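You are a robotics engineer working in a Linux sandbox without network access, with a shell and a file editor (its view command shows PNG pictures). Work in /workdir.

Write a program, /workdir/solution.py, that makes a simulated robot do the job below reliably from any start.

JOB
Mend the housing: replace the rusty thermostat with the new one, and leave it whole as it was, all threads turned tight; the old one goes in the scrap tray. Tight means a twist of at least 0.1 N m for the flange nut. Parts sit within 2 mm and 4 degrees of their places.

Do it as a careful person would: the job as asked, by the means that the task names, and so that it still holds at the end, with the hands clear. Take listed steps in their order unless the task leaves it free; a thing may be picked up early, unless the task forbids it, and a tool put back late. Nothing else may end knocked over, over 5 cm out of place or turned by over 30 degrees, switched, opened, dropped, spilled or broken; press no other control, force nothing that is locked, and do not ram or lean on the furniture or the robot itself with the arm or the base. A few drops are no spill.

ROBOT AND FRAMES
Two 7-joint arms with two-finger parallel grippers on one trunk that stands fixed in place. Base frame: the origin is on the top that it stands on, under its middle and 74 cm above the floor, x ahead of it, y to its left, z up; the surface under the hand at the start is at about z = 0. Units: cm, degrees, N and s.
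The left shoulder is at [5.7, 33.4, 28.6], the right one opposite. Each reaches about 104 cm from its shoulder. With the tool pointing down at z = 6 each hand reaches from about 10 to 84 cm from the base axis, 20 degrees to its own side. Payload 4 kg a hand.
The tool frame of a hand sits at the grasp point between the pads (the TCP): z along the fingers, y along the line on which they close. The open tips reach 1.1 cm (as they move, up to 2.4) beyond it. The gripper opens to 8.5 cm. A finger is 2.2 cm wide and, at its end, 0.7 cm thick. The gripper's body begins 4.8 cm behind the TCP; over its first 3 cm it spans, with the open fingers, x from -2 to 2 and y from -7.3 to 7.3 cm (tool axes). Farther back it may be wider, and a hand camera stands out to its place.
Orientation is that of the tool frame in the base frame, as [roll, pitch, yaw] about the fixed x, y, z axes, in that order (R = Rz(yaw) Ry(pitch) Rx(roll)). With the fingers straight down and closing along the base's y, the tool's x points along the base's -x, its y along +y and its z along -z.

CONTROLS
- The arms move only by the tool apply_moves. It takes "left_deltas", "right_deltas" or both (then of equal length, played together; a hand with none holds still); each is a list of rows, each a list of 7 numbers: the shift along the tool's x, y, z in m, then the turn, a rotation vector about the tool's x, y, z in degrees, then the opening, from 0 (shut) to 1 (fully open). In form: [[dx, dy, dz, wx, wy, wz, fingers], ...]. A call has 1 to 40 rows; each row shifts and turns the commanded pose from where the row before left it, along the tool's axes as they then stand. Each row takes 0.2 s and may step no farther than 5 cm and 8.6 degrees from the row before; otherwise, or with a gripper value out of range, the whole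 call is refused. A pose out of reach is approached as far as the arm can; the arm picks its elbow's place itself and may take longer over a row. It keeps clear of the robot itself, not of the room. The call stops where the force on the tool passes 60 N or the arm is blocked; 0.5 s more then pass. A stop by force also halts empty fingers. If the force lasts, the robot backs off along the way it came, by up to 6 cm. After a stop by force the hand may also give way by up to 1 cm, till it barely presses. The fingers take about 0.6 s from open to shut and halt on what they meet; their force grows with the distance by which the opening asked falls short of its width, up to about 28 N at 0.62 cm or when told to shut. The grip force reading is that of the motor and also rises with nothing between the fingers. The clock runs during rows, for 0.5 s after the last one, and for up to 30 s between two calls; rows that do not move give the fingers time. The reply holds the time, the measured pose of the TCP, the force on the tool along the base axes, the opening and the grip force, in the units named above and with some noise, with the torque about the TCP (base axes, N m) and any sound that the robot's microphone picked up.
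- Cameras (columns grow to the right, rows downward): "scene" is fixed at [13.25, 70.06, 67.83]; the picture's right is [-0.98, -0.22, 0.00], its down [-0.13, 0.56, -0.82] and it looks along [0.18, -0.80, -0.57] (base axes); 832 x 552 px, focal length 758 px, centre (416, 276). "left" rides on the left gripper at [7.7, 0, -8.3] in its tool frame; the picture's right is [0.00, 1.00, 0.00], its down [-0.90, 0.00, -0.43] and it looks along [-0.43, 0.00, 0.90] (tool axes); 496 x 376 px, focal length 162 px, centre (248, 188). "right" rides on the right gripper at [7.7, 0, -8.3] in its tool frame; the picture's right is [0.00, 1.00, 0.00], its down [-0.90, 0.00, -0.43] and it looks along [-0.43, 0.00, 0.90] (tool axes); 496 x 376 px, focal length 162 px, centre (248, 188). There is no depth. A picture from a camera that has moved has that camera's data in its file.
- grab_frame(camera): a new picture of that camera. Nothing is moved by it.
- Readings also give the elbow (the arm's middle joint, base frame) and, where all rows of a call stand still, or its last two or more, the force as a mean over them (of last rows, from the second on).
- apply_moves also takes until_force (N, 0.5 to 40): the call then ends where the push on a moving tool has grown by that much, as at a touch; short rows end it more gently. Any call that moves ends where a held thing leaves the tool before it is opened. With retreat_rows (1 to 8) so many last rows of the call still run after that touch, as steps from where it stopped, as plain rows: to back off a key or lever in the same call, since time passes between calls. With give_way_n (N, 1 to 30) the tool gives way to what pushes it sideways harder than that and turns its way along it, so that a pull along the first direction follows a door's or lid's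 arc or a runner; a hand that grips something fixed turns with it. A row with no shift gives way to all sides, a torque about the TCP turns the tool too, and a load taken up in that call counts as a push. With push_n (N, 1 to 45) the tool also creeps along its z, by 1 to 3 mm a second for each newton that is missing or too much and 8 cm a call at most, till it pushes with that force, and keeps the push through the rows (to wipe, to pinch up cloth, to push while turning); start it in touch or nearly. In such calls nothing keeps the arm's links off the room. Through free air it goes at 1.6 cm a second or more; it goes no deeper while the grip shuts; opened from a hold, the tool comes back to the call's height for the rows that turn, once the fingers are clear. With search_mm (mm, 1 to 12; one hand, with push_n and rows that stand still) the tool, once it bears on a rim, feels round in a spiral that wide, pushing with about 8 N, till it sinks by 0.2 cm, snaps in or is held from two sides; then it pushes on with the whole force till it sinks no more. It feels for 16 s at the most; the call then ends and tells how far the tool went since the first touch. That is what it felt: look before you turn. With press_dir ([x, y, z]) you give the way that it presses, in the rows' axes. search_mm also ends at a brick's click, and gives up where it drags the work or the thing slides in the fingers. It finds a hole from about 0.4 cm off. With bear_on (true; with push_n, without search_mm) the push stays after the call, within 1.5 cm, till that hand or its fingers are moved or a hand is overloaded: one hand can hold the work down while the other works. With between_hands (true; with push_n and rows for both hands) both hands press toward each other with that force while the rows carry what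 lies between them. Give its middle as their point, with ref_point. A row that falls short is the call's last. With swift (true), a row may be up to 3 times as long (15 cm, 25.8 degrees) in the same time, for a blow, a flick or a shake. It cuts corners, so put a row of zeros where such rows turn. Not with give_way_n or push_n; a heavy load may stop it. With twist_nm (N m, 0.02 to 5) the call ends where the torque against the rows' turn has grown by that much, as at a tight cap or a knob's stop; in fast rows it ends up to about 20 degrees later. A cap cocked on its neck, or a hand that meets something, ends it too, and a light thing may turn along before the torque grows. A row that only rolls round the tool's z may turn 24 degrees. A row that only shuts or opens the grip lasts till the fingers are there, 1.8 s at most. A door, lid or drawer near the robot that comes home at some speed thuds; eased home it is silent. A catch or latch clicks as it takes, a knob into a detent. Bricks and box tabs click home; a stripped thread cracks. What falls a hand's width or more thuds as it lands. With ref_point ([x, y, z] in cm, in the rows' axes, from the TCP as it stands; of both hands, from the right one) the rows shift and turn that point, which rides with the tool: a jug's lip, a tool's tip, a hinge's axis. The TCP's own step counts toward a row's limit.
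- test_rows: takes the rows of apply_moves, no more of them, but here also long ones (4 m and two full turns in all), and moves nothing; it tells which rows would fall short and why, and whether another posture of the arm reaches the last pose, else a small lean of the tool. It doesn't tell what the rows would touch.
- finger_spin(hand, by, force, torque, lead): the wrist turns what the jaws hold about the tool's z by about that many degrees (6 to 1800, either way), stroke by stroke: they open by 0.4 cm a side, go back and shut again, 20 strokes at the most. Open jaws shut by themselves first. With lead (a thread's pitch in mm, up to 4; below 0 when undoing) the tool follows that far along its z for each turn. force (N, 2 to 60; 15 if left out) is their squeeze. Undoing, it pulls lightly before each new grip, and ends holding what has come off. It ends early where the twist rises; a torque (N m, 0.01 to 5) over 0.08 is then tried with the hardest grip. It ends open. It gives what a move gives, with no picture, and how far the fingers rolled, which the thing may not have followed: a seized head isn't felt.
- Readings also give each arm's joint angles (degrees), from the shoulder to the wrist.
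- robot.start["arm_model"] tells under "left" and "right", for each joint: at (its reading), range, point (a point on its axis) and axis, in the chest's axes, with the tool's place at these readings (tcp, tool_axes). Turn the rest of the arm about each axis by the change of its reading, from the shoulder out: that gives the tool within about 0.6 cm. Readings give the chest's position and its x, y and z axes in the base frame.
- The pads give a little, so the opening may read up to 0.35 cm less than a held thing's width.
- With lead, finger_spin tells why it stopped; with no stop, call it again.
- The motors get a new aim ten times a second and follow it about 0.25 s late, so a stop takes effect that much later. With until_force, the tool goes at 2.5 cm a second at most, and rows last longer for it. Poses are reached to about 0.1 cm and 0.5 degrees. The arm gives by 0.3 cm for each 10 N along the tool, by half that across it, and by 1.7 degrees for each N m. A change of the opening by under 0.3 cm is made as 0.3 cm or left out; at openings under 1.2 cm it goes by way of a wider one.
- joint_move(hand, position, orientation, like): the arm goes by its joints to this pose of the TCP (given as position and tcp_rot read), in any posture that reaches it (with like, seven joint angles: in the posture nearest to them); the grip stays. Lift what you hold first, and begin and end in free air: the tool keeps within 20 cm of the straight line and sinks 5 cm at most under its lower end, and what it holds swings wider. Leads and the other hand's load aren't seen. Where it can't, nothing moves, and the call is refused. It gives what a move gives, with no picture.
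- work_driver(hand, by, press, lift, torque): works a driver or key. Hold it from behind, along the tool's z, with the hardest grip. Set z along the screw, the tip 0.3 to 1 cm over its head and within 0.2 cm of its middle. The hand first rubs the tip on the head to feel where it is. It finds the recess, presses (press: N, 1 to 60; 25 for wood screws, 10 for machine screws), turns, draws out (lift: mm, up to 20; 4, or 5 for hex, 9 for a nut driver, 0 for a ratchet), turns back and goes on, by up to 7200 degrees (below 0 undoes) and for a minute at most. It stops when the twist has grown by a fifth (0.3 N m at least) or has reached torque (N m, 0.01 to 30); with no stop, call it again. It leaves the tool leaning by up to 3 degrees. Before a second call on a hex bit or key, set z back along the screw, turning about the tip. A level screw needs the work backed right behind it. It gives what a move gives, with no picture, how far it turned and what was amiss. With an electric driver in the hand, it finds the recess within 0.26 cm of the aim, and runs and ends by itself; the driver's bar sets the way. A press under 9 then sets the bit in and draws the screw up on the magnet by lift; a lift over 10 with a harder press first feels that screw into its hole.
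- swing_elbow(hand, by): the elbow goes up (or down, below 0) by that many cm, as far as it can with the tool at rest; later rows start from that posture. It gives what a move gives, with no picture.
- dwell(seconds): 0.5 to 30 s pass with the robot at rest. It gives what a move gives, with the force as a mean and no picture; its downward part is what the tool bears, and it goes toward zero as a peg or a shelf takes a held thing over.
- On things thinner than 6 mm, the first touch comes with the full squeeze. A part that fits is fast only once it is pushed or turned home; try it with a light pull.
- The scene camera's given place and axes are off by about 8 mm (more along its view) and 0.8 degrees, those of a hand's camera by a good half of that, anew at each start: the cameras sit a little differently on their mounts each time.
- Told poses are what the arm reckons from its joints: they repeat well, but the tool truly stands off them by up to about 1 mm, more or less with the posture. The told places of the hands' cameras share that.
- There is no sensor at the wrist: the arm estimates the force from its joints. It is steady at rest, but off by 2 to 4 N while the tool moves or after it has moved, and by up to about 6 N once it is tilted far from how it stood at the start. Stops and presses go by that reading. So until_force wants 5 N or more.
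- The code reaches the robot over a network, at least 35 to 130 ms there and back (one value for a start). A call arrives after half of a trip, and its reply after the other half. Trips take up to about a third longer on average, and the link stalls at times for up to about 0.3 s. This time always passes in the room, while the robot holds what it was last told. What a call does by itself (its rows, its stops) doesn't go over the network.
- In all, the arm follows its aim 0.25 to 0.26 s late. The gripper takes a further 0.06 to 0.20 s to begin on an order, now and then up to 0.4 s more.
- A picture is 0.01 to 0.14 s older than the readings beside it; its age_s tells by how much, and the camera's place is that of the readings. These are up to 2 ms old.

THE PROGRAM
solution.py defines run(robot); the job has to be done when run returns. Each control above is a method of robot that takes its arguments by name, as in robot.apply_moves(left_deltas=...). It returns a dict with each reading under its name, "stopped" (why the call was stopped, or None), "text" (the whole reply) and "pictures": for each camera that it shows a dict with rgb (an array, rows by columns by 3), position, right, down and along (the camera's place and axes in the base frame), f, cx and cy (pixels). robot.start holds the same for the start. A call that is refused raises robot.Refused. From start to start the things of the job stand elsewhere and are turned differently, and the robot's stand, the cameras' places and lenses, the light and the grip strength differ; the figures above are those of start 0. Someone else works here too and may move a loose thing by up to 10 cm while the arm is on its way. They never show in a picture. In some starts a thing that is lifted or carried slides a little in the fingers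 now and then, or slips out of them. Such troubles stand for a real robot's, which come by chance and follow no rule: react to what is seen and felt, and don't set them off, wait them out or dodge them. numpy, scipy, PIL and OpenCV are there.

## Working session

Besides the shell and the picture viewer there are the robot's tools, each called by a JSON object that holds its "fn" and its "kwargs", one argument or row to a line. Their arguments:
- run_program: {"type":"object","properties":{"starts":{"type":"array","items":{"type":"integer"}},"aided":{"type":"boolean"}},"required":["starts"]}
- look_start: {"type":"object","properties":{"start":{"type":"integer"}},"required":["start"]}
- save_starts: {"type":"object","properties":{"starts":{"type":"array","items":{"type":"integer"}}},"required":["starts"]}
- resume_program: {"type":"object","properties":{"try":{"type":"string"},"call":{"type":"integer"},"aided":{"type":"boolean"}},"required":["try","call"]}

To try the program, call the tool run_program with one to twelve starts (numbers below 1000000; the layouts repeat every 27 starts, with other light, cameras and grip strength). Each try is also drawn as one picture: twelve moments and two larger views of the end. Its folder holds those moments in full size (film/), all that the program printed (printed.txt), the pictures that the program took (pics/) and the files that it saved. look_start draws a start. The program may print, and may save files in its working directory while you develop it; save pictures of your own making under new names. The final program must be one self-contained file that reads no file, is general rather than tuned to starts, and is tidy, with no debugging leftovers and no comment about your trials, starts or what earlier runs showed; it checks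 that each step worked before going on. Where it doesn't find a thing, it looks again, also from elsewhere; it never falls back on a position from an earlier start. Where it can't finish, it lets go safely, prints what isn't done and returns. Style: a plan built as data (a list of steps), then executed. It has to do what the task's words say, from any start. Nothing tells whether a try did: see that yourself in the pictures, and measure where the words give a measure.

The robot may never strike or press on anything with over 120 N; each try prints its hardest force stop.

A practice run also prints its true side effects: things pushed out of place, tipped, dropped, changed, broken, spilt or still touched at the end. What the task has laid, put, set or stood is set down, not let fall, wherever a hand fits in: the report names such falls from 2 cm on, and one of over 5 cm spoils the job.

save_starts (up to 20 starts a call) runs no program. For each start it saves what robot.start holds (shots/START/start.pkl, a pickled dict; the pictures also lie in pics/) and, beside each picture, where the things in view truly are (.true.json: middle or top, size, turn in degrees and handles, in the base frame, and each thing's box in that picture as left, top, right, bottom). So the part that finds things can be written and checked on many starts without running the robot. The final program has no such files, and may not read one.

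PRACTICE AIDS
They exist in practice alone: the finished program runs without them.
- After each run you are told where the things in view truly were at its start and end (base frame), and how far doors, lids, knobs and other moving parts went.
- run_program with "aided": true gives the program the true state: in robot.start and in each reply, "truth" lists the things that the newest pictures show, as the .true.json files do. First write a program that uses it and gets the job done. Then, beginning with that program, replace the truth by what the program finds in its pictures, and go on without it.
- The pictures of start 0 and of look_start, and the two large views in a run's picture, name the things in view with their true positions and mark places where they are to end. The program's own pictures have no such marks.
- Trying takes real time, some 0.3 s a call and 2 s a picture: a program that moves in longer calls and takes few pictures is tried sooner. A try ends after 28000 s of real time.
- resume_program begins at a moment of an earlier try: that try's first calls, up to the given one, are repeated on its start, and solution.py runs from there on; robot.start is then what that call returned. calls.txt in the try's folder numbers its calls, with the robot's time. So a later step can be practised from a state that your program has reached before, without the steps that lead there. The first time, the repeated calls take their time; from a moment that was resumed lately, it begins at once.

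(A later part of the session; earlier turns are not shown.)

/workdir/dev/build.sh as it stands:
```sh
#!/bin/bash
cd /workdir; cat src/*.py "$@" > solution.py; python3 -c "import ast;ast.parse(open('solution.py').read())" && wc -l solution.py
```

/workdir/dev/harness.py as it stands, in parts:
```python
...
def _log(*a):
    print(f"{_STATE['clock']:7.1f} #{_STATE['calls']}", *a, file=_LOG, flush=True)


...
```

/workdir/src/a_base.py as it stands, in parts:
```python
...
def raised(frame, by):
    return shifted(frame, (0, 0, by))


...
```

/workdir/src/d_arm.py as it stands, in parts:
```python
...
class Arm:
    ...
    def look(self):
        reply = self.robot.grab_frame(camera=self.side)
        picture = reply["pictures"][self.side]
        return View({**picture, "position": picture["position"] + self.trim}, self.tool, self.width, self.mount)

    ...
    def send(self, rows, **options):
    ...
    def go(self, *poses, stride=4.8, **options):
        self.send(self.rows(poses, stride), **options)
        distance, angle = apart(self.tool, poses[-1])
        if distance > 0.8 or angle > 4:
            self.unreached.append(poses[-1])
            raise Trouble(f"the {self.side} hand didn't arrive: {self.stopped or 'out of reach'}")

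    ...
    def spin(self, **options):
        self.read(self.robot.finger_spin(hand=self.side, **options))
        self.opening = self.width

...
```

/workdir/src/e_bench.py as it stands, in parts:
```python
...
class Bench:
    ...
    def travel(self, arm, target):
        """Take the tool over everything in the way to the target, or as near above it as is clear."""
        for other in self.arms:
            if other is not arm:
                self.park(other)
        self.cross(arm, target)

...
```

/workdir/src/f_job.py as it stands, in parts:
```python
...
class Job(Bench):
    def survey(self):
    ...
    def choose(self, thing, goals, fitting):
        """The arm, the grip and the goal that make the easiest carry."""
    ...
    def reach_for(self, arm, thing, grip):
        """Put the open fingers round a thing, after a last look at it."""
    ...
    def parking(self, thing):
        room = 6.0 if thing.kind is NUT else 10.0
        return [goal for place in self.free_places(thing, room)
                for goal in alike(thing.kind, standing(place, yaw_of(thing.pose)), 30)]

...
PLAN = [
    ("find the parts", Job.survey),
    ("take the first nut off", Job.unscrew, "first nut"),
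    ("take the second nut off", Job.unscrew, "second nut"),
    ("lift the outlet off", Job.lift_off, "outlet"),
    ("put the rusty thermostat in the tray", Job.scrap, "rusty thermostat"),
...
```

{"fn": "run_program", "kwargs": {
  "starts": [0,3,9,22],
  "aided": true
}}

```text
start 0: the program ran to its end; ended at 1129 s after 332 calls; force stops 0; side effects: none; picture: runs/016_start0/film.png
truly, at the start (base frame, cm): new thermostat middle [21.8, 13.7, 2.3], turned 158.0 degrees; water outlet middle [34.8, 6.0, 11.5], turned -90.0 degrees; flange nut middle [36.0, 10.8, 10.5], turned -90.0 degrees; flange nut middle [36.0, 1.2, 10.5], turned -90.0 degrees; scrap tray top [20.0, -13.0, 0.4], turned -105.0 degrees; leaflet middle [64.9, 2.7, 13.3], turned -98.0 degrees; scrap tray middle [20.0, -13.0, 1.5], turned -105.0 degrees; rust loosener can middle [75.2, -36.0, 11.0], turned -95.0 degrees
truly, at the end (base frame, cm): water outlet middle [34.8, 6.0, 11.5], turned -90.0 degrees; flange nut middle [36.0, 10.8, 10.5], turned -169.0 degrees; flange nut middle [36.0, 1.2, 10.5], turned 178.0 degrees; rusty thermostat middle [19.9, -12.7, 2.7], turned -120.0 degrees; scrap tray top [20.0, -13.0, 0.4], turned -105.0 degrees
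put the outlet back: the fingers met something over the outlet
end 1128.7 s, 332 calls, 63 pictures, cpu 15

start 3: the program ran to its end; ended at 616 s after 179 calls; force stops 0; side effects: none; picture: runs/016_start3/film.png
truly, at the start (base frame, cm): new thermostat middle [13.8, 24.1, 2.3], turned 107.0 degrees; water outlet middle [34.8, 6.0, 11.5], turned -90.0 degrees; flange nut middle [36.0, 10.8, 10.5], turned -90.0 degrees; flange nut middle [36.0, 1.2, 10.5], turned -90.0 degrees; scrap tray top [20.6, -17.3, 0.4], turned -56.0 degrees; scrap tray middle [20.6, -17.3, 1.5], turned -56.0 degrees; leaflet middle [59.4, 6.5, 13.3], turned -99.0 degrees
truly, at the end (base frame, cm): new thermostat middle [13.8, 24.1, 2.3], turned 107.0 degrees; water outlet middle [19.0, 2.7, 4.0], turned -120.0 degrees; flange nut middle [39.0, 22.9, 0.6], turned -141.0 degrees; flange nut middle [32.0, -11.1, 0.6], turned 170.0 degrees; rusty thermostat middle [20.6, -17.0, 2.7], turned -116.0 degrees; scrap tray top [20.6, -17.3, 0.4], turned -56.0 degrees
seat the new thermostat: the right hand has no free way
seat the new thermostat: the right hand has no free way
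seat the new thermostat: the right hand has no free way
seat the new thermostat: the right hand has no free way
Not done: seat the new thermostat; put the outlet back; screw the first nut on; screw the second nut on
end 615.8 s, 179 calls, 42 pictures, cpu 9

start 9: the program ran to its end; ended at 744 s after 257 calls; force stops 0; side effects: none; picture: runs/016_start9/film.png
truly, at the start (base frame, cm): new thermostat middle [27.9, 15.4, 2.3], turned 175.0 degrees; water outlet middle [34.8, 16.0, 11.5], turned -90.0 degrees; flange nut middle [36.0, 20.8, 10.5], turned -90.0 degrees; flange nut middle [36.0, 11.2, 10.5], turned -90.0 degrees; scrap tray top [17.2, -1.7, 0.4], turned -70.0 degrees; scrap tray middle [17.2, -1.7, 1.5], turned -70.0 degrees; leaflet middle [65.6, 22.5, 13.3], turned -90.0 degrees
truly, at the end (base frame, cm): new thermostat middle [36.0, 15.9, 7.0], turned -90.0 degrees; water outlet middle [34.9, 16.0, 11.5], turned -90.0 degrees; flange nut middle [36.0, 20.8, 11.2], turned 144.0 degrees; flange nut middle [49.1, 11.0, 0.6], turned -141.0 degrees; rusty thermostat middle [17.3, -1.9, 2.7], turned -131.0 degrees; scrap tray top [17.2, -1.7, 0.4], turned -70.0 degrees
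screw the first nut on: the first nut didn't catch its thread
screw the first nut on: the first nut slipped out
screw the first nut on: neither hand can carry the first nut
screw the first nut on: neither hand can carry the first nut
Not done: screw the first nut on; screw the second nut on
end 743.9 s, 257 calls, 59 pictures, cpu 11

start 22: the program ran to its end; ended at 1086 s after 309 calls; force stops 0; side effects: none; picture: runs/016_start22/film.png
truly, at the start (base frame, cm): new thermostat middle [24.1, 3.0, 2.3], turned -51.0 degrees; water outlet middle [34.8, 1.0, 11.5], turned -90.0 degrees; flange nut middle [36.0, 5.8, 10.5], turned -90.0 degrees; flange nut middle [36.0, -3.8, 10.5], turned -90.0 degrees; scrap tray top [20.6, -14.1, 0.4], turned -54.0 degrees; leaflet middle [59.9, -12.1, 13.3], turned -98.0 degrees; scrap tray middle [20.6, -14.1, 1.5], turned -54.0 degrees
truly, at the end (base frame, cm): water outlet middle [34.8, 1.0, 11.5], turned -91.0 degrees; flange nut middle [36.0, 5.8, 10.5], turned 162.0 degrees; flange nut middle [36.0, -3.8, 10.5], turned -156.0 degrees; rusty thermostat middle [20.4, -13.9, 2.7], turned -115.0 degrees; scrap tray top [20.6, -14.1, 0.4], turned -54.0 degrees
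end 1086.0 s, 309 calls, 60 pictures, cpu 11
```

```bash
cd /workdir; grep -v '   \. \|   pic' runs/016_start0/log.txt | cut -c1-230; grep -B8 -A3 TROUBLE runs/016_start0/log.txt | cut -c1-230
```

```text
   43.2 #26 CALIBRATED r mount [-0.08 -0.06 -0.65  0.74 -0.09 -0.46] at [35.9   6.04] yaw 0.22 err [-0.1   0.04]  
   72.2 #46 CALIBRATED l mount [-0.35  0.49  0.1   0.43 -0.    0.01] at [35.9   5.98] yaw -0.01 err [-0.1  -0.02]  
   72.2 #46 FIND  tray est [ 20.55 -12.72   0.  ] 74 tilt 0 ERR [0.55 0.28 0.  ] -0.9 true tilt 0 score 0.77 
   72.2 #46 FIND  new thermostat est [21.79 13.62  0.  ] 158 tilt 0 ERR [-0.01 -0.08  0.  ] 0.0 true tilt 0 score 0.44 
   77.2 #49 HOVER FITTED l first nut est [35.89 10.84  9.9 ] 0 tilt 0 ERR [-0.11  0.04  0.  ] 0.2 true tilt 0 inhand [ 0.   -0.07  8.09] w 2.6  
  164.7 #59 SPUN l first nut est [35.89 10.84  9.9 ] 0 tilt 0 ERR [-0.11  0.04 -0.3 ] -8.8 true tilt 0 inhand [ 0.   -0.05  2.88] w 2.12  
  233.6 #60 SPUN l first nut est [35.89 10.84  9.9 ] 0 tilt 0 ERR [-0.11  0.04 -0.6 ] -8.8 true tilt 0 inhand [-0.02 -0.03  2.84] w 2.12  
  284.5 #61 SPUN l first nut est [35.89 10.84  9.9 ] 0 tilt 0 ERR [-0.11  0.04 -1.3 ] -7.8 true tilt 1 inhand [ 0.02 -0.06  2.92] w 1.28  
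  284.5 #62 HOLD l first nut est [36.01 10.87 11.23] -112 tilt 0 ERR [0.01 0.07 0.03] 0.3 true tilt 1 inhand [ 0.02 -0.06  2.92] w 1.28 score 0.60 
  289.4 #65 HOLD l first nut est [48.94 11.15  1.09] 128 tilt 0 ERR [ 0.04  0.05 -0.11] 0.4 true tilt 1 inhand [-0.06 -0.02  2.9 ] w 1.28 score 0.56 
  290.3 #67 HOLD l first nut est [48.84 11.02  1.25] 129 tilt 1 ERR [ 0.04  0.02 -0.05] -0.5 true tilt 1 inhand [-0.03 -0.03  2.91] w 1.28 score 0.53 
  297.2 #73 LOWERED l first nut est [48.9  11.04  0.  ] 128 tilt 0 ERR [0.   0.04 0.  ] 0.3 true tilt 1 inhand [-0.06 -0.01  2.89] w 1.28  
  299.5 #76 LET GO l first nut est [48.88 11.19  0.  ] 128 tilt 0 ERR [-0.02  0.19  0.  ] 0.3 true tilt 0 inhand [-0.1  -0.08  7.93] w 2.64 score 0.70 
  304.9 #79 HOVER FITTED l second nut est [35.92  1.24  9.9 ] 0 tilt 0 ERR [-0.08  0.04  0.  ] 0.2 true tilt 0 inhand [-0.01 -0.07  7.97] w 2.64  
  390.1 #89 SPUN l second nut est [35.92  1.24  9.9 ] 0 tilt 0 ERR [-0.08  0.04 -0.3 ] 10.2 true tilt 0 inhand [ 0.   -0.03  2.87] w 2.12  
  458.7 #90 SPUN l second nut est [35.92  1.24  9.9 ] 0 tilt 0 ERR [-0.08  0.04 -0.6 ] 10.2 true tilt 0 inhand [ 0.06 -0.03  2.83] w 2.12  
  509.5 #91 SPUN l second nut est [35.92  1.24  9.9 ] 0 tilt 0 ERR [-0.08  0.04 -1.3 ] 10.2 true tilt 0 inhand [-0.06 -0.05  2.92] w 1.28  
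  509.5 #92 HOLD l second nut est [35.95  1.26 11.24] -130 tilt 0 ERR [-0.05  0.06  0.04] -0.2 true tilt 0 inhand [-0.06 -0.05  2.92] w 1.28 score 0.65 
  514.3 #95 HOLD l second nut est [48.96  1.02  1.19] 110 tilt 0 ERR [ 0.06  0.12 -0.01] -0.2 true tilt 0 inhand [-0.13  0.03  2.86] w 1.28 score 0.58 
  515.2 #97 HOLD l second nut est [48.92  1.1   1.28] 110 tilt 0 ERR [0.02 0.1  0.08] -0.1 true tilt 1 inhand [-0.09  0.05  2.91] w 1.28 score 0.57 
  521.8 #103 LOWERED l second nut est [48.9   1.04  0.  ] 110 tilt 0 ERR [0.1  0.04 0.  ] -0.2 true tilt 1 inhand [-0.1  -0.03  2.92] w 1.28  
  524.3 #106 LET GO l second nut est [48.78  1.16  0.  ] 110 tilt 0 ERR [-0.02  0.16  0.  ] -0.2 true tilt 0 inhand [-0.13 -0.1   7.95] w 2.64 score 0.76 
  527.9 #109 HOVER FITTED l outlet est [35.9   6.04  7.5 ] 0 tilt 0 ERR [-0.1   0.04  0.  ] 0.2 true tilt 0 inhand [ 0.13  0.03 12.08] w 5.12  
  537.7 #118 CLOSED l outlet est [35.9   6.04  7.5 ] 0 tilt 0 ERR [-0.1   0.04  0.  ] 0.2 true tilt 0 inhand [0.11 0.09 6.73] w 2.99  
  537.7 #119 HOLD l outlet est [35.73  6.27  7.68] 4 tilt 0 ERR [-0.27  0.27  0.18] 3.5 true tilt 0 inhand [0.11 0.09 6.73] w 2.99 score 0.60 
  542.5 #122 HOLD l outlet est [44.25 25.97  0.96] 26 tilt 0 ERR [-0.02  0.02  0.06] -0.6 true tilt 0 inhand [ 0.12 -0.07  6.79] w 2.99 score 0.89 
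  544.2 #125 HOLD l outlet est [43.85 25.92  1.1 ] 31 tilt 0 ERR [0.02 0.01 0.  ] -0.3 true tilt 0 inhand [ 0.03 -0.07  6.81] w 2.99 score 0.89 
  550.8 #131 LOWERED l outlet est [43.9  26.04  0.  ] 30 tilt 0 ERR [-0.13  0.04  0.  ] 0.2 true tilt 0 inhand [0.07 0.03 6.74] w 2.99  
  553.5 #134 LET GO l outlet est [44.05 26.03  0.  ] 30 tilt 0 ERR [0.01 0.03 0.  ] 0.5 true tilt 0 inhand [ 0.15 -0.04 11.75] w 5.12 score 0.97 
  561.9 #139 FIND  tray est [ 19.78 -12.63   0.  ] 75 tilt 0 ERR [-0.22  0.37  0.  ] -0.0 true tilt 0 score 0.88 
  565.4 #142 HOVER FITTED l rusty thermostat est [35.9   6.04  4.7 ] 90 tilt 0 ERR [-0.1   0.04  0.  ] 0.2 true tilt 0 inhand [ 0.17 -0.01 10.72] w 3.04  
  574.1 #150 CLOSED l rusty thermostat est [35.9   6.04  4.7 ] 90 tilt 0 ERR [0.   0.04 0.  ] 0.2 true tilt 0 inhand [0.09 0.02 5.66] w 1.21  
  574.1 #151 HOLD l rusty thermostat est [35.92  6.09  4.51] 90 tilt 0 ERR [ 0.02  0.09 -0.19] 0.1 true tilt 0 inhand [0.09 0.02 5.66] w 1.21 score 0.32 
  579.3 #154 HOLD l rusty thermostat est [ 19.67 -12.6    1.5 ] 60 tilt 0 ERR [ 0.07  0.1  -0.2 ] -0.1 true tilt 0 inhand [0.12 0.01 5.68] w 1.21 score 0.34 
  580.3 #156 HOLD l rusty thermostat est [ 19.84 -12.6    1.61] 60 tilt 0 ERR [ 0.04  0.1  -0.19] -0.1 true tilt 0 inhand [ 0.11 -0.02  5.7 ] w 1.21 score 0.35 
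  588.2 #163 LOWERED l rusty thermostat est [ 19.78 -12.63   0.4 ] 60 tilt 0 ERR [-0.12  0.07  0.  ] -0.0 true tilt 1 inhand [ 0.04 -0.05  5.71] w 1.21  
  591.0 #166 LET GO l rusty thermostat est [ 19.72 -12.74   0.4 ] 60 tilt 0 ERR [-0.18 -0.04  0.  ] -0.0 true tilt 0 inhand [ 0.08 -0.12 10.73] w 2.99 score 0.42 
  609.6 #173 HOVER r new thermostat est [21.7  13.69  0.  ] 158 tilt 0 ERR [-0.1  -0.01  0.  ] 0.0 true tilt 0 inhand [ 0.07  0.12 10.68] w 2.99 score 0.89 
  620.9 #183 CLOSED r new thermostat est [21.7  13.69  0.  ] 158 tilt 0 ERR [-0.1  -0.01  0.  ] 0.0 true tilt 0 inhand [-0.03  0.01  5.75] w 1.21  
  620.9 #184 HOLD r new thermostat est [21.77 13.7  -0.06] 158 tilt 0 ERR [-0.03 -0.   -0.06] -0.1 true tilt 0 inhand [-0.03  0.01  5.75] w 1.21 score 0.81 
  624.7 #187 HOLD r new thermostat est [35.94  6.16  8.79] 90 tilt 0 ERR [-0.06  0.06 -0.01] 0.1 true tilt 0 inhand [-0.06  0.06  5.78] w 1.21 score 0.47 
  625.8 #189 HOLD r new thermostat est [35.89  6.03  8.62] 90 tilt 0 ERR [-0.11  0.03 -0.08] 0.2 true tilt 0 inhand [-0.03  0.11  5.71] w 1.21 score 0.47 
  635.2 #196 LOWERED r new thermostat est [35.9   6.04  4.7 ] 90 tilt 0 ERR [0.   0.04 0.  ] -0.8 true tilt 0 inhand [-0.02  0.04  5.73] w 1.21  
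  637.8 #199 LET GO r new thermostat est [35.86  6.02  4.7 ] 90 tilt 0 ERR [-0.04  0.02  0.  ] -0.8 true tilt 0 inhand [ 0.01  0.13 10.76] w 2.99 score 0.58 
  653.9 #206 HOVER l outlet est [45.25 27.75  0.  ] -110 tilt 0 ERR [-2.21 -2.51  0.  ] -137.7 true tilt 0 inhand [ 5.12 -2.01 11.64] w 5.12 score 0.58 
  662.2 #211 TROUBLE the fingers met something over the outlet [('new thermostat', [35.9, 6.0, 7.0], 0), ('water outlet', [46.4, 29.7, 4.0], 0), ('flange nut', [48.9, 11.0, 0.6], 0), ('flange nut', [48.8, 1.0, 0.6], 0), ('rusty th
  671.1 #218 FIND  outlet est [47.44 30.33  0.  ] 28 tilt 0 ERR [-0.02  0.06  0.  ] 0.3 true tilt 0 score 0.94 
  676.8 #221 HOVER l outlet est [47.49 30.33  0.  ] 28 tilt 0 ERR [0.03 0.06 0.  ] 0.4 true tilt 0 inhand [-0.    0.06 11.71] w 5.12 score 0.97 
  686.6 #230 CLOSED l outlet est [47.49 30.33  0.  ] 28 tilt 0 ERR [ 0.04 -0.05  0.  ] -0.6 true tilt 0 inhand [-0.03  0.    6.65] w 2.99  
  686.6 #231 HOLD l outlet est [47.41 30.41 -0.08] 29 tilt 0 ERR [-0.04  0.03 -0.08] -0.1 true tilt 0 inhand [-0.03  0.    6.65] w 2.99 score 0.89 
  691.8 #234 HOLD l outlet est [35.83  5.99 11.69] 1 tilt 0 ERR [-0.07 -0.01 -0.01] 0.5 true tilt 2 inhand [0.01 0.   6.89] w 2.99 score 0.88 
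  693.8 #237 HOLD l outlet est [36.    6.03 11.88] 0 tilt 0 ERR [0.   0.05 0.18] 1.1 true tilt 3 inhand [-0.02  0.06  7.01] w 2.99 score 0.88 
  702.3 #242 LOWERED l outlet est [35.9   6.04  7.5 ] 0 tilt 0 ERR [-0.1   0.04  0.  ] 0.2 true tilt 1 inhand [0.05 0.03 6.77] w 2.99  
  704.9 #245 LET GO l outlet est [35.75  6.16  7.5 ] 3 tilt 0 ERR [-0.25  0.16  0.  ] 2.7 true tilt 0 inhand [ 0.13 -0.01 11.81] w 5.12 score 0.67 
  707.9 #248 HOVER l first nut est [48.9  10.95  0.  ] 8 tilt 0 ERR [ 0.   -0.05  0.  ] 0.0 true tilt 0 inhand [0.2  0.08 7.92] w 2.6 score 0.84 
  717.5 #257 CLOSED l first nut est [48.9  10.95  0.  ] 128 tilt 0 ERR [ 0.   -0.05  0.  ] -0.0 true tilt 0 inhand [-0.02 -0.01  2.86] w 1.28  
  717.5 #258 HOLD l first nut est [48.9  10.98  0.2 ] 128 tilt 0 ERR [ 0.   -0.02  0.2 ] 0.1 true tilt 0 inhand [-0.02 -0.01  2.86] w 1.28 score 0.62 
  721.0 #261 HOLD l first nut est [35.87 10.88 12.32] 120 tilt 0 ERR [-0.03 -0.02  0.22] 0.1 true tilt 0 inhand [ 0.   -0.03  2.91] w 1.28 score 0.62 
  722.0 #263 HOLD l first nut est [35.98 10.75 12.35] 120 tilt 0 ERR [ 0.08 -0.05  0.25] 0.1 true tilt 1 inhand [-0.08  0.05  2.9 ] w 1.28 score 0.58 
  728.4 #269 LOWERED l first nut est [35.89 10.84 10.7 ] 120 tilt 0 ERR [-0.11  0.04  0.  ] 0.2 true tilt 0 inhand [0.04 0.   2.84] w 1.28  
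  731.4 #270 TURNED l first nut est [36.01 10.82 10.85] 24 tilt 0 ERR [0.01 0.02 0.25] -0.6 true tilt 0 inhand [ 0.02 -0.01  2.9 ] w 1.28  
  733.0 #271 PULLED l first nut est [36.02 10.81 10.85] 24 tilt 0 ERR [0.02 0.01 0.25] -0.6 true tilt 0 inhand [ 0.02 -0.    2.9 ] w 1.28  
  796.8 #277 SPUN l first nut est [35.89 10.84  9.9 ] 0 tilt 0 ERR [-0.11  0.04 -0.4 ] 26.2 true tilt 0 inhand [0.04 0.   2.72] w 2.12  
  869.2 #282 SPUN l first nut est [35.89 10.84  9.9 ] 0 tilt 0 ERR [-0.11  0.04 -0.1 ] 16.2 true tilt 0 inhand [0.02 0.   2.76] w 2.12  
  908.2 #284 SPUN l first nut est [35.89 10.84  9.9 ] 0 tilt 0 ERR [-0.11  0.04  0.  ] 19.2 true tilt 0 inhand [ 0.07 -0.02  2.78] w 2.04  
  915.8 #290 HOVER l second nut est [48.78  0.96  0.  ] 52 tilt 0 ERR [-0.02 -0.04  0.  ] 2.0 true tilt 0 inhand [ 0.14 -0.01  7.8 ] w 2.64 score 0.80 
  926.2 #300 CLOSED l second nut est [48.78  0.96  0.  ] 112 tilt 0 ERR [ 0.08 -0.04  0.  ] -1.0 true tilt 0 inhand [-0.06  0.02  2.88] w 1.33  
  926.2 #301 HOLD l second nut est [48.74  0.95  0.25] 112 tilt 0 ERR [ 0.04 -0.05  0.25] -1.1 true tilt 0 inhand [-0.06  0.02  2.88] w 1.33 score 0.60 
  929.8 #304 HOLD l second nut est [35.82  1.26 11.64] 90 tilt 0 ERR [-0.08 -0.04 -0.06] -0.8 true tilt 1 inhand [-0.04 -0.08  2.82] w 1.33 score 0.74 
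  931.6 #307 HOLD l second nut est [35.93  1.22 12.07] 90 tilt 0 ERR [0.03 0.02 0.17] -1.7 true tilt 1 inhand [0.02 0.03 2.87] w 1.33 score 0.70 
  934.9 #309 LOWERED l second nut est [35.92  1.24 10.7 ] 90 tilt 0 ERR [-0.08  0.04  0.  ] -0.8 true tilt 0 inhand [ 0.03 -0.01  2.86] w 1.33  
  937.9 #310 TURNED l second nut est [35.98  1.23 10.83] -6 tilt 0 ERR [-0.02  0.03  0.23] -0.8 true tilt 0 inhand [-0.02 -0.02  2.93] w 1.33  
  939.6 #311 PULLED l second nut est [35.97  1.22 10.83] -6 tilt 0 ERR [-0.03  0.02  0.23] -0.8 true tilt 0 inhand [-0.03 -0.02  2.93] w 1.33  
 1015.3 #317 SPUN l second nut est [35.92  1.24  9.9 ] 0 tilt 0 ERR [-0.08  0.04 -0.4 ] 26.2 true tilt 0 inhand [0.02 0.02 2.8 ] w 2.12  
 1088.0 #322 SPUN l second nut est [35.92  1.24  9.9 ] 0 tilt 0 ERR [-0.08  0.04 -0.1 ] 16.2 true tilt 0 inhand [-0.03  0.    2.85] w 2.12  
 1117.1 #327 SPUN l second nut est [35.92  1.24  9.9 ] 0 tilt 0 ERR [-0.08  0.04  0.  ] -27.8 true tilt 0 inhand [-0.02 -0.01  2.77] w 2.07  
  653.9 #205    . apply_ l 1 {} [44.06 25.87 11.64] [-180.    0.   30.] w 5.12 F [0.6 0.5 3.8] Tz -0.04 j [-15 -51] 
  653.9 #206    pic 45
  653.9 #206 HOVER l outlet est [45.25 27.75  0.  ] -110 tilt 0 ERR [-2.21 -2.51  0.  ] -137.7 true tilt 0 inhand [ 5.12 -2.01 11.64] w 5.12 score 0.58 
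  658.2 #207    . apply_ l 18 {} [45.18 27.72 11.63] [-180.   -0. -110.] w 5.12 F [1.4 1.6 2.8] Tz -0.05 j [-53  64] 
  659.0 #208    . apply_ l 1 {} [45.31 27.68 11.64] [-180.    0. -109.] w 5.12 F [1.  0.9 4.1] Tz 0.07 j [-53  64] 
  659.8 #209    . apply_ l 1 {} [45.22 27.67 11.72] [ 180.   -0. -109.] w 5.12 F [1.1 0.  4. ] Tz -0.02 j [-53  64] 
  660.6 #210    . apply_ l 1 {} [45.19 27.68 11.57] [ 180.    0. -110.] w 5.12 F [1.  1.2 2.2] Tz -0.12 j [-53  64] 
  662.2 #211    . apply_ l 10 {'until_force': 6.0} [45.23 27.65 10.01] [ 180.    0. -110.] w 5.12 F [0.2 0.4 4.2] Tz -0.14 j [-51  63] stopped in row 5 (left hand): the force on the tool changed by as much as was asked; the comman
  662.2 #211 TROUBLE the fingers met something over the outlet [('new thermostat', [35.9, 6.0, 7.0], 0), ('water outlet', [46.4, 29.7, 4.0], 0), ('flange nut', [48.9, 11.0, 0.6], 0), ('flange nut', [48.8, 1.0, 0.6], 0), ('rusty th
  663.6 #212    . apply_ l 2 {} [45.22 27.65 10.01] [ 180.    0. -110.] w 6.12 F [1.2 0.6 2.6] Tz -0.13 j [-51  63] 
  664.8 #213    . apply_ l 3 {} [45.26 27.73 15.01] [ 180.    0. -110.] w 6.12 F [1.4 2.1 2.5] Tz -0.27 j [-56  68] 
  665.8 #214    . apply_ l 1 {} [45.24 27.72 15.8 ] [ 180.    0. -110.] w 6.12 F [1.  1.2 0.9] Tz -0.2 j [-56  68] 
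```

```bash
cd /workdir && grep -v '   \. \|   pic' runs/016_start9/log.txt | cut -c1-200 | head -70 | tail -42; grep -B22 -A22 "didn't catch" runs/016_start9/log.txt | cut -c1-230
```

```text
  557.9 #115 CLOSED l outlet est [36.03 15.99  7.5 ] -0 tilt 0 ERR [ 0.13 -0.03  0.  ] -1.0 true tilt 0 inhand [-0.14 -0.05  6.7 ] w 2.99  
  557.9 #116 HOLD l outlet est [35.65 16.28  7.48] 3 tilt 0 ERR [-0.25  0.26 -0.02] 2.2 true tilt 0 inhand [-0.14 -0.05  6.7 ] w 2.99 score 0.58 
  563.2 #119 HOLD l outlet est [44.18 -4.37  1.08] -4 tilt 0 ERR [-0.02 -0.   -0.12] -0.6 true tilt 0 inhand [-0.07 -0.02  6.73] w 2.99 score 0.91 
  564.2 #121 HOLD l outlet est [44.02 -3.98  1.21] 0 tilt 0 ERR [ 0.02  0.   -0.09] -1.0 true tilt 0 inhand [-0.09 -0.03  6.7 ] w 2.99 score 0.90 
  571.3 #127 LOWERED l outlet est [44.03 -4.01  0.  ] -0 tilt 0 ERR [0.03 0.09 0.  ] -0.0 true tilt 0 inhand [-0.1   0.02  6.74] w 2.99  
  573.8 #130 LET GO l outlet est [44.13 -4.12  0.  ] 1 tilt 0 ERR [ 0.03 -0.02  0.  ] 0.6 true tilt 0 inhand [ 0.03  0.   11.76] w 5.12 score 0.95 
  583.0 #135 FIND  tray est [17.19 -1.89  0.  ] 109 tilt 0 ERR [-0.01 -0.19  0.  ] -0.7 true tilt 0 score 0.85 
  587.5 #138 HOVER FITTED l rusty thermostat est [36.03 15.99  4.7 ] 90 tilt 0 ERR [ 0.03 -0.01  0.  ] -0.0 true tilt 0 inhand [-0.06  0.   10.74] w 2.99  
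  598.4 #148 CLOSED l rusty thermostat est [36.03 15.99  4.7 ] 90 tilt 0 ERR [-0.07 -0.01  0.  ] -0.0 true tilt 0 inhand [-0.05 -0.08  5.76] w 1.21  
  598.4 #149 HOLD l rusty thermostat est [36.02 15.95  4.61] 90 tilt 0 ERR [-0.08 -0.05 -0.09] 0.0 true tilt 0 inhand [-0.05 -0.08  5.76] w 1.21 score 0.32 
  605.0 #152 HOLD l rusty thermostat est [17.21 -1.8   1.71] 49 tilt 0 ERR [-0.09  0.    0.01] -0.1 true tilt 1 inhand [-0.06 -0.07  5.8 ] w 1.21 score 0.31 
  606.0 #154 HOLD l rusty thermostat est [17.15 -1.89  1.99] 49 tilt 0 ERR [-0.15  0.01  0.39] 0.5 true tilt 0 inhand [-0.09 -0.12  5.83] w 1.21 score 0.29 
  613.0 #160 LOWERED l rusty thermostat est [17.19 -1.89  0.4 ] 49 tilt 0 ERR [-0.11  0.01  0.  ] 0.3 true tilt 0 inhand [-0.06 -0.09  5.79] w 1.21  
  615.4 #163 LET GO l rusty thermostat est [17.28 -1.88  0.4 ] 49 tilt 0 ERR [-0.02  0.02  0.  ] 0.3 true tilt 0 inhand [-0.09 -0.05 10.83] w 2.99 score 0.36 
  632.7 #169 HOVER r new thermostat est [28.05 15.37  0.  ] 170 tilt 0 ERR [ 0.15 -0.03  0.  ] -5.0 true tilt 0 inhand [-0.04 -0.01 10.75] w 2.99 score 0.69 
  643.9 #179 CLOSED r new thermostat est [28.05 15.37  0.  ] -10 tilt 0 ERR [ 0.15 -0.03  0.  ] 0.0 true tilt 0 inhand [-0.19 -0.03  5.84] w 1.21  
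  643.9 #180 HOLD r new thermostat est [28.08 15.34  0.23] -10 tilt 0 ERR [ 0.18 -0.06  0.23] 0.1 true tilt 0 inhand [-0.19 -0.03  5.84] w 1.21 score 0.54 
  648.4 #183 HOLD r new thermostat est [36.08 15.99  8.61] 90 tilt 0 ERR [-0.02  0.19  0.11] 0.0 true tilt 0 inhand [-0.19  0.02  5.85] w 1.21 score 0.49 
  649.6 #185 HOLD r new thermostat est [36.09 15.96  8.7 ] 90 tilt 0 ERR [-0.01  0.16  0.2 ] -0.1 true tilt 0 inhand [-0.16  0.01  5.86] w 1.21 score 0.48 
  659.4 #192 LOWERED r new thermostat est [36.03 15.99  4.7 ] 90 tilt 0 ERR [0.03 0.09 0.  ] -0.0 true tilt 0 inhand [-0.14 -0.03  5.8 ] w 1.21  
  661.8 #195 LET GO r new thermostat est [36.04 15.97  4.7 ] 90 tilt 0 ERR [0.04 0.07 0.  ] -0.0 true tilt 0 inhand [-0.14 -0.03 10.81] w 2.99 score 0.59 
  665.1 #197 HOVER r outlet est [44.15 -4.16  0.  ] 1 tilt 0 ERR [ 0.05 -0.06  0.  ] 0.5 true tilt 0 inhand [-0.05 -0.06 12.  ] w 5.12 score 0.97 
  672.0 #202 CLOSED r outlet est [44.15 -4.16  0.  ] 1 tilt 0 ERR [0.05 0.04 0.  ] 0.5 true tilt 0 inhand [-0.13  0.03  6.68] w 2.99  
  672.0 #203 HOLD r outlet est [44.17 -4.26 -0.04] 1 tilt 0 ERR [ 0.07 -0.06 -0.04] 0.6 true tilt 0 inhand [-0.13  0.03  6.68] w 2.99 score 0.88 
  676.5 #206 HOLD r outlet est [35.96 16.03 11.82] 0 tilt 1 ERR [ 0.06 -0.07  0.02] 0.0 true tilt 1 inhand [-0.16 -0.11  6.71] w 2.99 score 0.92 
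  677.8 #208 HOLD r outlet est [36.05 15.97 11.92] -0 tilt 0 ERR [ 0.05 -0.03  0.02] -0.2 true tilt 0 inhand [-0.15 -0.03  6.7 ] w 2.99 score 0.90 
  686.4 #212 LOWERED r outlet est [36.03 15.99  7.5 ] -0 tilt 0 ERR [ 0.03 -0.01  0.  ] -0.0 true tilt 0 inhand [-0.14 -0.    6.71] w 2.99  
  688.8 #215 LET GO r outlet est [35.72 16.15  7.5 ] 5 tilt 0 ERR [-0.38  0.15  0.  ] 4.8 true tilt 0 inhand [-0.01 -0.03 11.74] w 5.12 score 0.61 
  694.0 #219 HOVER r first nut est [49.14 21.04  0.  ] 18 tilt 0 ERR [0.04 0.14 0.  ] 10.0 true tilt 0 inhand [-0.1  -0.15  7.88] w 2.6 score 0.71 
  705.3 #229 CLOSED r first nut est [49.14 21.04  0.  ] 138 tilt 0 ERR [ 0.04  0.14 -0.1 ] 0.0 true tilt 1 inhand [-0.19  0.03  2.79] w 1.28  
  705.3 #230 HOLD r first nut est [49.11 21.09  0.28] 138 tilt 0 ERR [0.01 0.19 0.18] 0.1 true tilt 1 inhand [-0.19  0.03  2.79] w 1.28 score 0.53 
  709.0 #233 HOLD r first nut est [36.08 20.84 11.98] 150 tilt 0 ERR [-0.02  0.14  0.18] 0.7 true tilt 1 inhand [-0.14  0.02  2.73] w 1.28 score 0.72 
  710.0 #235 HOLD r first nut est [36.03 20.81 11.92] 150 tilt 0 ERR [0.03 0.21 0.22] 0.2 true tilt 1 inhand [-0.21 -0.03  2.8 ] w 1.28 score 0.73 
  717.1 #241 LOWERED r first nut est [36.03 20.79 10.7 ] 150 tilt 0 ERR [ 0.03 -0.01  0.  ] -0.0 true tilt 0 inhand [-0.04 -0.    2.71] w 1.28  
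  720.2 #242 TURNED r first nut est [36.07 20.8  10.83] 54 tilt 1 ERR [0.07 0.   0.23] 0.0 true tilt 0 inhand [-0.07  0.01  2.81] w 1.28  
  721.8 #243 PULLED r first nut est [36.07 20.8  10.83] 54 tilt 0 ERR [ 0.07 -0.    0.23] 0.0 true tilt 0 inhand [-0.07  0.01  2.81] w 1.28  
  721.8 #243 TROUBLE the first nut didn't catch its thread [('new thermostat', [36.0, 15.9, 7.0], 0), ('water outlet', [34.9, 16.0, 11.5], 0), ('flange nut', [36.0, 20.8, 11.2], 0), ('flange nut', [49
  721.8 #244 HOLD r first nut est [36.07 20.8  10.51] 54 tilt 0 ERR [ 0.07 -0.   -0.09] 0.0 true tilt 0 inhand [-0.07  0.01  2.81] w 1.28 score 0.48 
  723.2 #245 TROUBLE the first nut slipped out [('new thermostat', [36.0, 15.9, 7.0], 0), ('water outlet', [34.9, 16.0, 11.5], 0), ('flange nut', [36.0, 20.8, 11.2], 0), ('flange nut', [49.1, 11.0, 0.
  731.0 #252 FIND  first nut est [36.11 23.72  0.  ] 50 tilt 0 ERR [  0.11   2.92 -10.6 ] -4.0 true tilt 0 score 0.36 
  731.0 #252 TROUBLE neither hand can carry the first nut [('new thermostat', [36.0, 15.9, 7.0], 0), ('water outlet', [34.9, 16.0, 11.5], 0), ('flange nut', [36.0, 20.8, 11.2], 0), ('flange nut', [49.
  733.8 #254 TROUBLE neither hand can carry the first nut [('new thermostat', [36.0, 15.9, 7.0], 0), ('water outlet', [34.9, 16.0, 11.5], 0), ('flange nut', [36.0, 20.8, 11.2], 0), ('flange nut', [49.
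  705.3 #229    . apply_ r 2 {} [49.1  21.07  2.89] [180.  -0.  78.] w 1.28 F [ 0.6 -0.5 -0.3] Tz 0.19 j [-32  15] 
  705.3 #229 CLOSED r first nut est [49.14 21.04  0.  ] 138 tilt 0 ERR [ 0.04  0.14 -0.1 ] 0.0 true tilt 1 inhand [-0.19  0.03  2.79] w 1.28  
  705.3 #230    pic 53
  705.3 #230 HOLD r first nut est [49.11 21.09  0.28] 138 tilt 0 ERR [0.01 0.19 0.18] 0.1 true tilt 1 inhand [-0.19  0.03  2.79] w 1.28 score 0.53 
  706.4 #231    . apply_ r 1 {} [49.08 21.05  3.77] [180.  -0.  78.] w 1.28 F [-0.6  0.9 -1.9] Tz 0.24 j [-32  15] 
  709.0 #232    . apply_ r 10 {} [36.09 20.85 14.53] [-180.    0.   90.] w 1.28 F [-1.1  1.4 -1.4] Tz 0.22 j [-35  13] 
  709.0 #233    pic 54
  709.0 #233 HOLD r first nut est [36.08 20.84 11.98] 150 tilt 0 ERR [-0.02  0.14  0.18] 0.7 true tilt 1 inhand [-0.14  0.02  2.73] w 1.28 score 0.72 
  710.0 #234    . apply_ r 1 {} [36.02 20.8  14.5 ] [180.  -0.  90.] w 1.28 F [ 0.9  1.7 -2.1] Tz 0.08 j [-35  13] 
  710.0 #235    pic 55
  710.0 #235 HOLD r first nut est [36.03 20.81 11.92] 150 tilt 0 ERR [0.03 0.21 0.22] 0.2 true tilt 1 inhand [-0.21 -0.03  2.8 ] w 1.28 score 0.73 
  711.0 #236    . apply_ r 1 {} [35.99 20.85 14.53] [-180.    0.   90.] w 1.28 F [-0.4  1.5 -0.7] Tz 0.0 j [-35  13] 
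  711.8 #237    . apply_ r 1 {} [36.13 20.7  14.51] [180.  -0.  90.] w 1.28 F [ 0.3  1.7 -0.9] Tz 0.0 j [-35  12] 
  712.6 #238    . apply_ r 1 {} [35.97 20.81 14.47] [180.   0.  90.] w 1.28 F [ 0.1  0.6 -0.4] Tz 0.12 j [-35  13] 
  713.4 #239    . apply_ r 1 {} [36.01 20.87 14.58] [-180.   -0.   90.] w 1.28 F [ 1.7 -0.3 -0.5] Tz 0.17 j [-36  13] 
  714.6 #240    . apply_ r 3 {'until_force': 6.0} [36.01 20.73 13.6 ] [-180.   -0.   90.] w 1.28 F [0.9 2.1 1. ] Tz 0.18 j [-35  12] 
  717.1 #241    . apply_ r 8 {'until_force': 6.0} [36.01 20.82 13.41] [-180.   -0.   90.] w 1.28 F [ 1.1  3.  -0.5] Tz 0.18 j [-36  12] stopped in row 8 (right hand): the force on the tool changed by as much as was asked; the comm
  717.1 #241 LOWERED r first nut est [36.03 20.79 10.7 ] 150 tilt 0 ERR [ 0.03 -0.01  0.  ] -0.0 true tilt 0 inhand [-0.04 -0.    2.71] w 1.28  
  720.2 #242    . apply_ r 8 {'push_n': 6} [36.07 20.78 13.41] [-180.    0.   -6.] w 1.28 F [-2.2 -3.   6.9] Tz 0.3 j [-13 -73] 
  720.2 #242 TURNED r first nut est [36.07 20.8  10.83] 54 tilt 1 ERR [0.07 0.   0.23] 0.0 true tilt 0 inhand [-0.07  0.01  2.81] w 1.28  
  721.8 #243    . apply_ r 5 {'until_force': 6.0} [36.07 20.78 13.41] [-180.    0.   -6.] w 1.28 F [-0.5  0.1 -1.2] Tz 0.27 j [-13 -73] 
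  721.8 #243 PULLED r first nut est [36.07 20.8  10.83] 54 tilt 0 ERR [ 0.07 -0.    0.23] 0.0 true tilt 0 inhand [-0.07  0.01  2.81] w 1.28  
  721.8 #243 TROUBLE the first nut didn't catch its thread [('new thermostat', [36.0, 15.9, 7.0], 0), ('water outlet', [34.9, 16.0, 11.5], 0), ('flange nut', [36.0, 20.8, 11.2], 0), ('flange nut', [49.1, 11.0, 0.6], 0), ('rusty th
  721.8 #244    pic 56
  721.8 #244 HOLD r first nut est [36.07 20.8  10.51] 54 tilt 0 ERR [ 0.07 -0.   -0.09] 0.0 true tilt 0 inhand [-0.07  0.01  2.81] w 1.28 score 0.48 
  723.2 #245    . apply_ r 2 {} [36.03 20.8  15.08] [-180.    0.   -6.] w 0.0 F [-0.4  0.  -1.2] Tz 0.23 j [-13 -73] stopped in row 2 (right hand): the held thing left the tool; the commanded pose is now the measured one
  723.2 #245 TROUBLE the first nut slipped out [('new thermostat', [36.0, 15.9, 7.0], 0), ('water outlet', [34.9, 16.0, 11.5], 0), ('flange nut', [36.0, 20.8, 11.2], 0), ('flange nut', [49.1, 11.0, 0.6], 0), ('rusty thermostat', [
  724.4 #246    . apply_ r 2 {} [36.02 20.85 15.01] [-180.    0.   -6.] w 2.19 F [-0.2 -0.3 -2. ] Tz 0.18 j [-13 -73] 
  725.6 #247    . apply_ r 3 {} [35.95 20.81 20.11] [-180.    0.   -6.] w 2.19 F [-0.1  0.3 -1.6] Tz 0.14 j [-13 -72] 
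  726.5 #248    . apply_ r 1 {} [36.06 20.83 20.59] [-180.    0.   -6.] w 2.19 F [-0.2  0.5 -0.4] Tz 0.05 j [-13 -72] 
  727.9 #249    . apply_ r 4 {} [36.08 20.79 21.98] [180.  -0.  21.] w 2.19 F [-0.3  1.2 -1.5] Tz 0.15 j [-18 -47] 
  727.9 #250    pic 57
  731.0 #251    . apply_ r 11 {} [35.99 20.82 21.99] [-180.    0.  101.] w 2.19 F [ 1.1  0.8 -1.5] Tz 0.18 j [-35  26] 
  731.0 #252    pic 58
  731.0 #252 FIND  first nut est [36.11 23.72  0.  ] 50 tilt 0 ERR [  0.11   2.92 -10.6 ] -4.0 true tilt 0 score 0.36 
  731.0 #252 TROUBLE neither hand can carry the first nut [('new thermostat', [36.0, 15.9, 7.0], 0), ('water outlet', [34.9, 16.0, 11.5], 0), ('flange nut', [36.0, 20.8, 11.2], 0), ('flange nut', [49.1, 11.0, 0.6], 0), ('rusty the
  732.6 #253    . apply_ r 2 {} [36.   20.83 21.97] [-180.    0.  101.] w 3.2 F [ 0.3  0.  -0.5] Tz 0.23 j [-35  26] 
  733.8 #254    . apply_ r 3 {} [35.97 20.76 27.03] [-180.    0.  101.] w 3.2 F [ 0.5  2.4 -1.3] Tz -0.02 j [-35  28] 
  733.8 #254 TROUBLE neither hand can carry the first nut [('new thermostat', [36.0, 15.9, 7.0], 0), ('water outlet', [34.9, 16.0, 11.5], 0), ('flange nut', [36.0, 20.8, 11.2], 0), ('flange nut', [49.1, 11.0, 0.6], 0), ('rusty the
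  735.0 #255    . apply_ r 2 {} [35.95 20.78 30.45] [-180.    0.  101.] w 3.2 F [ 1.7  2.4 -1.3] Tz 0.24 j [-34  30] 
  736.0 #256    . apply_ r 2 {} [36.04 20.78 34.06] [-180.    0.  101.] w 3.2 F [0.4 0.  0.9] Tz 0.18 j [-33  32] 
  743.9 #257    . apply_ r 32 {} [ 30.24 -64.98  34.14] [-180.   -0.  -53.] w 3.2 F [ 0.6 -0.3  0. ] Tz 0.1 j [4 1] 
```

```bash
cd /workdir && cat > dev/x1.py <<'E'

def _experiment(job):
    job.survey()
    nut = job.things["first nut"]
    arm, grip, _ = job.choose(nut, job.parking(nut), False)
    arm.opening = 2.6
    job.travel(arm, raised(nut.pose @ grip, 5))
    _log("STILL")
    for k in range(4): arm.send([[0, 0, 0, 0, 0, 0, arm.opening / 8.5]] * 2)
    for d in (0.01, 0.03, 0.1):
        _log("STEP x", d)
        for k in range(5): arm.send([[d / 100, 0, 0, 0, 0, 0, arm.opening / 8.5]])
        for k in range(5): arm.send([[-d / 100, 0, 0, 0, 0, 0, arm.opening / 8.5]])
    _log("STEP z")
    for k in range(5): arm.send([[0, 0, 0.002, 0, 0, 0, arm.opening / 8.5]])
    for k in range(5): arm.send([[0, 0, -0.002, 0, 0, 0, arm.opening / 8.5]] + [[0, 0, 0, 0, 0, 0, arm.opening / 8.5]] * 3)
    job.reach_for(arm, nut, grip)
    def show(tag):
        job.look(arm); _log(tag, [(t["yaw"], t["foot_top_z"]) for t in _STATE["fresh"] if t["name"] == "flange nut"])
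    for torque in (0.1, 0.15, 0.2, 0.3):
        arm.spin(by=-60, lead=-1.25, force=25); show("UNDONE")
        arm.spin(by=200, lead=1.25, force=20, torque=torque); show(f"TIGHT {torque}")
    for torque in (0.3, 0.4, 0.6, 1.0):
        arm.spin(by=120, lead=1.25, force=20, torque=torque); show(f"TIGHT {torque}")
    arm.go(raised(arm.tool, 6))
PLAN[:] = [("x", _experiment)]
E
dev/build.sh dev/harness.py dev/x1.py
```

```text
1154 solution.py
```

{"fn": "run_program", "kwargs": {
  "starts": [0,10,20],
  "aided": true
}}

```text
start 0: the program ran to its end; ended at 293 s after 129 calls; force stops 0; side effects: none; picture: runs/017_start0/film.png
truly, at the start (base frame, cm): new thermostat middle [21.8, 13.7, 2.3], turned 158.0 degrees; water outlet middle [34.8, 6.0, 11.5], turned -90.0 degrees; flange nut middle [36.0, 10.8, 10.5], turned -90.0 degrees; flange nut middle [36.0, 1.2, 10.5], turned -90.0 degrees; scrap tray top [20.0, -13.0, 0.4], turned -105.0 degrees; leaflet middle [64.9, 2.7, 13.3], turned -98.0 degrees; scrap tray middle [20.0, -13.0, 1.5], turned -105.0 degrees; rust loosener can middle [75.2, -36.0, 11.0], turned -95.0 degrees
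truly, at the end (base frame, cm): new thermostat middle [21.8, 13.7, 2.3], turned 158.0 degrees; water outlet middle [34.8, 6.0, 11.5], turned -90.0 degrees; flange nut middle [36.0, 10.8, 10.5], turned -100.0 degrees; scrap tray top [20.0, -13.0, 0.4], turned -105.0 degrees
end 292.8 s, 129 calls, 31 pictures, cpu 5

start 10: the program ran to its end; ended at 308 s after 134 calls; force stops 0; side effects: none; picture: runs/017_start10/film.png
truly, at the start (base frame, cm): new thermostat middle [17.2, 29.0, 2.3], turned 18.0 degrees; water outlet middle [24.8, 11.0, 11.5], turned -90.0 degrees; flange nut middle [26.0, 15.8, 10.5], turned -90.0 degrees; flange nut middle [26.0, 6.2, 10.5], turned -90.0 degrees; scrap tray top [29.5, -16.9, 0.4], turned -115.0 degrees; leaflet middle [54.2, -1.3, 13.3], turned -93.0 degrees; scrap tray middle [29.5, -16.9, 1.5], turned -115.0 degrees; rust loosener can middle [65.2, -31.0, 11.0], turned -95.0 degrees
truly, at the end (base frame, cm): new thermostat middle [17.2, 29.0, 2.3], turned 18.0 degrees; water outlet middle [24.8, 11.0, 11.5], turned -90.0 degrees; flange nut middle [26.0, 15.8, 10.4], turned -105.0 degrees; scrap tray top [29.5, -16.9, 0.4], turned -115.0 degrees
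end 308.1 s, 134 calls, 31 pictures, cpu 5

start 20: the program ran to its end; ended at 297 s after 133 calls; force stops 0; side effects: none; picture: runs/017_start20/film.png
truly, at the start (base frame, cm): new thermostat middle [15.7, 14.8, 2.3], turned -160.0 degrees; water outlet middle [34.8, 1.0, 11.5], turned -90.0 degrees; flange nut middle [36.0, 5.8, 10.5], turned -90.0 degrees; flange nut middle [36.0, -3.8, 10.5], turned -90.0 degrees; scrap tray top [40.6, -18.2, 0.4], turned -60.0 degrees; leaflet middle [64.8, -0.7, 13.3], turned -82.0 degrees; scrap tray middle [40.6, -18.2, 1.5], turned -60.0 degrees
truly, at the end (base frame, cm): new thermostat middle [15.7, 14.8, 2.3], turned -160.0 degrees; water outlet middle [34.7, 1.0, 11.5], turned -89.0 degrees; flange nut middle [36.0, 5.8, 10.4], turned -106.0 degrees; flange nut middle [36.0, -3.8, 10.5], turned -89.0 degrees; scrap tray top [40.6, -18.2, 0.4], turned -60.0 degrees
end 297.4 s, 133 calls, 33 pictures, cpu 6
```

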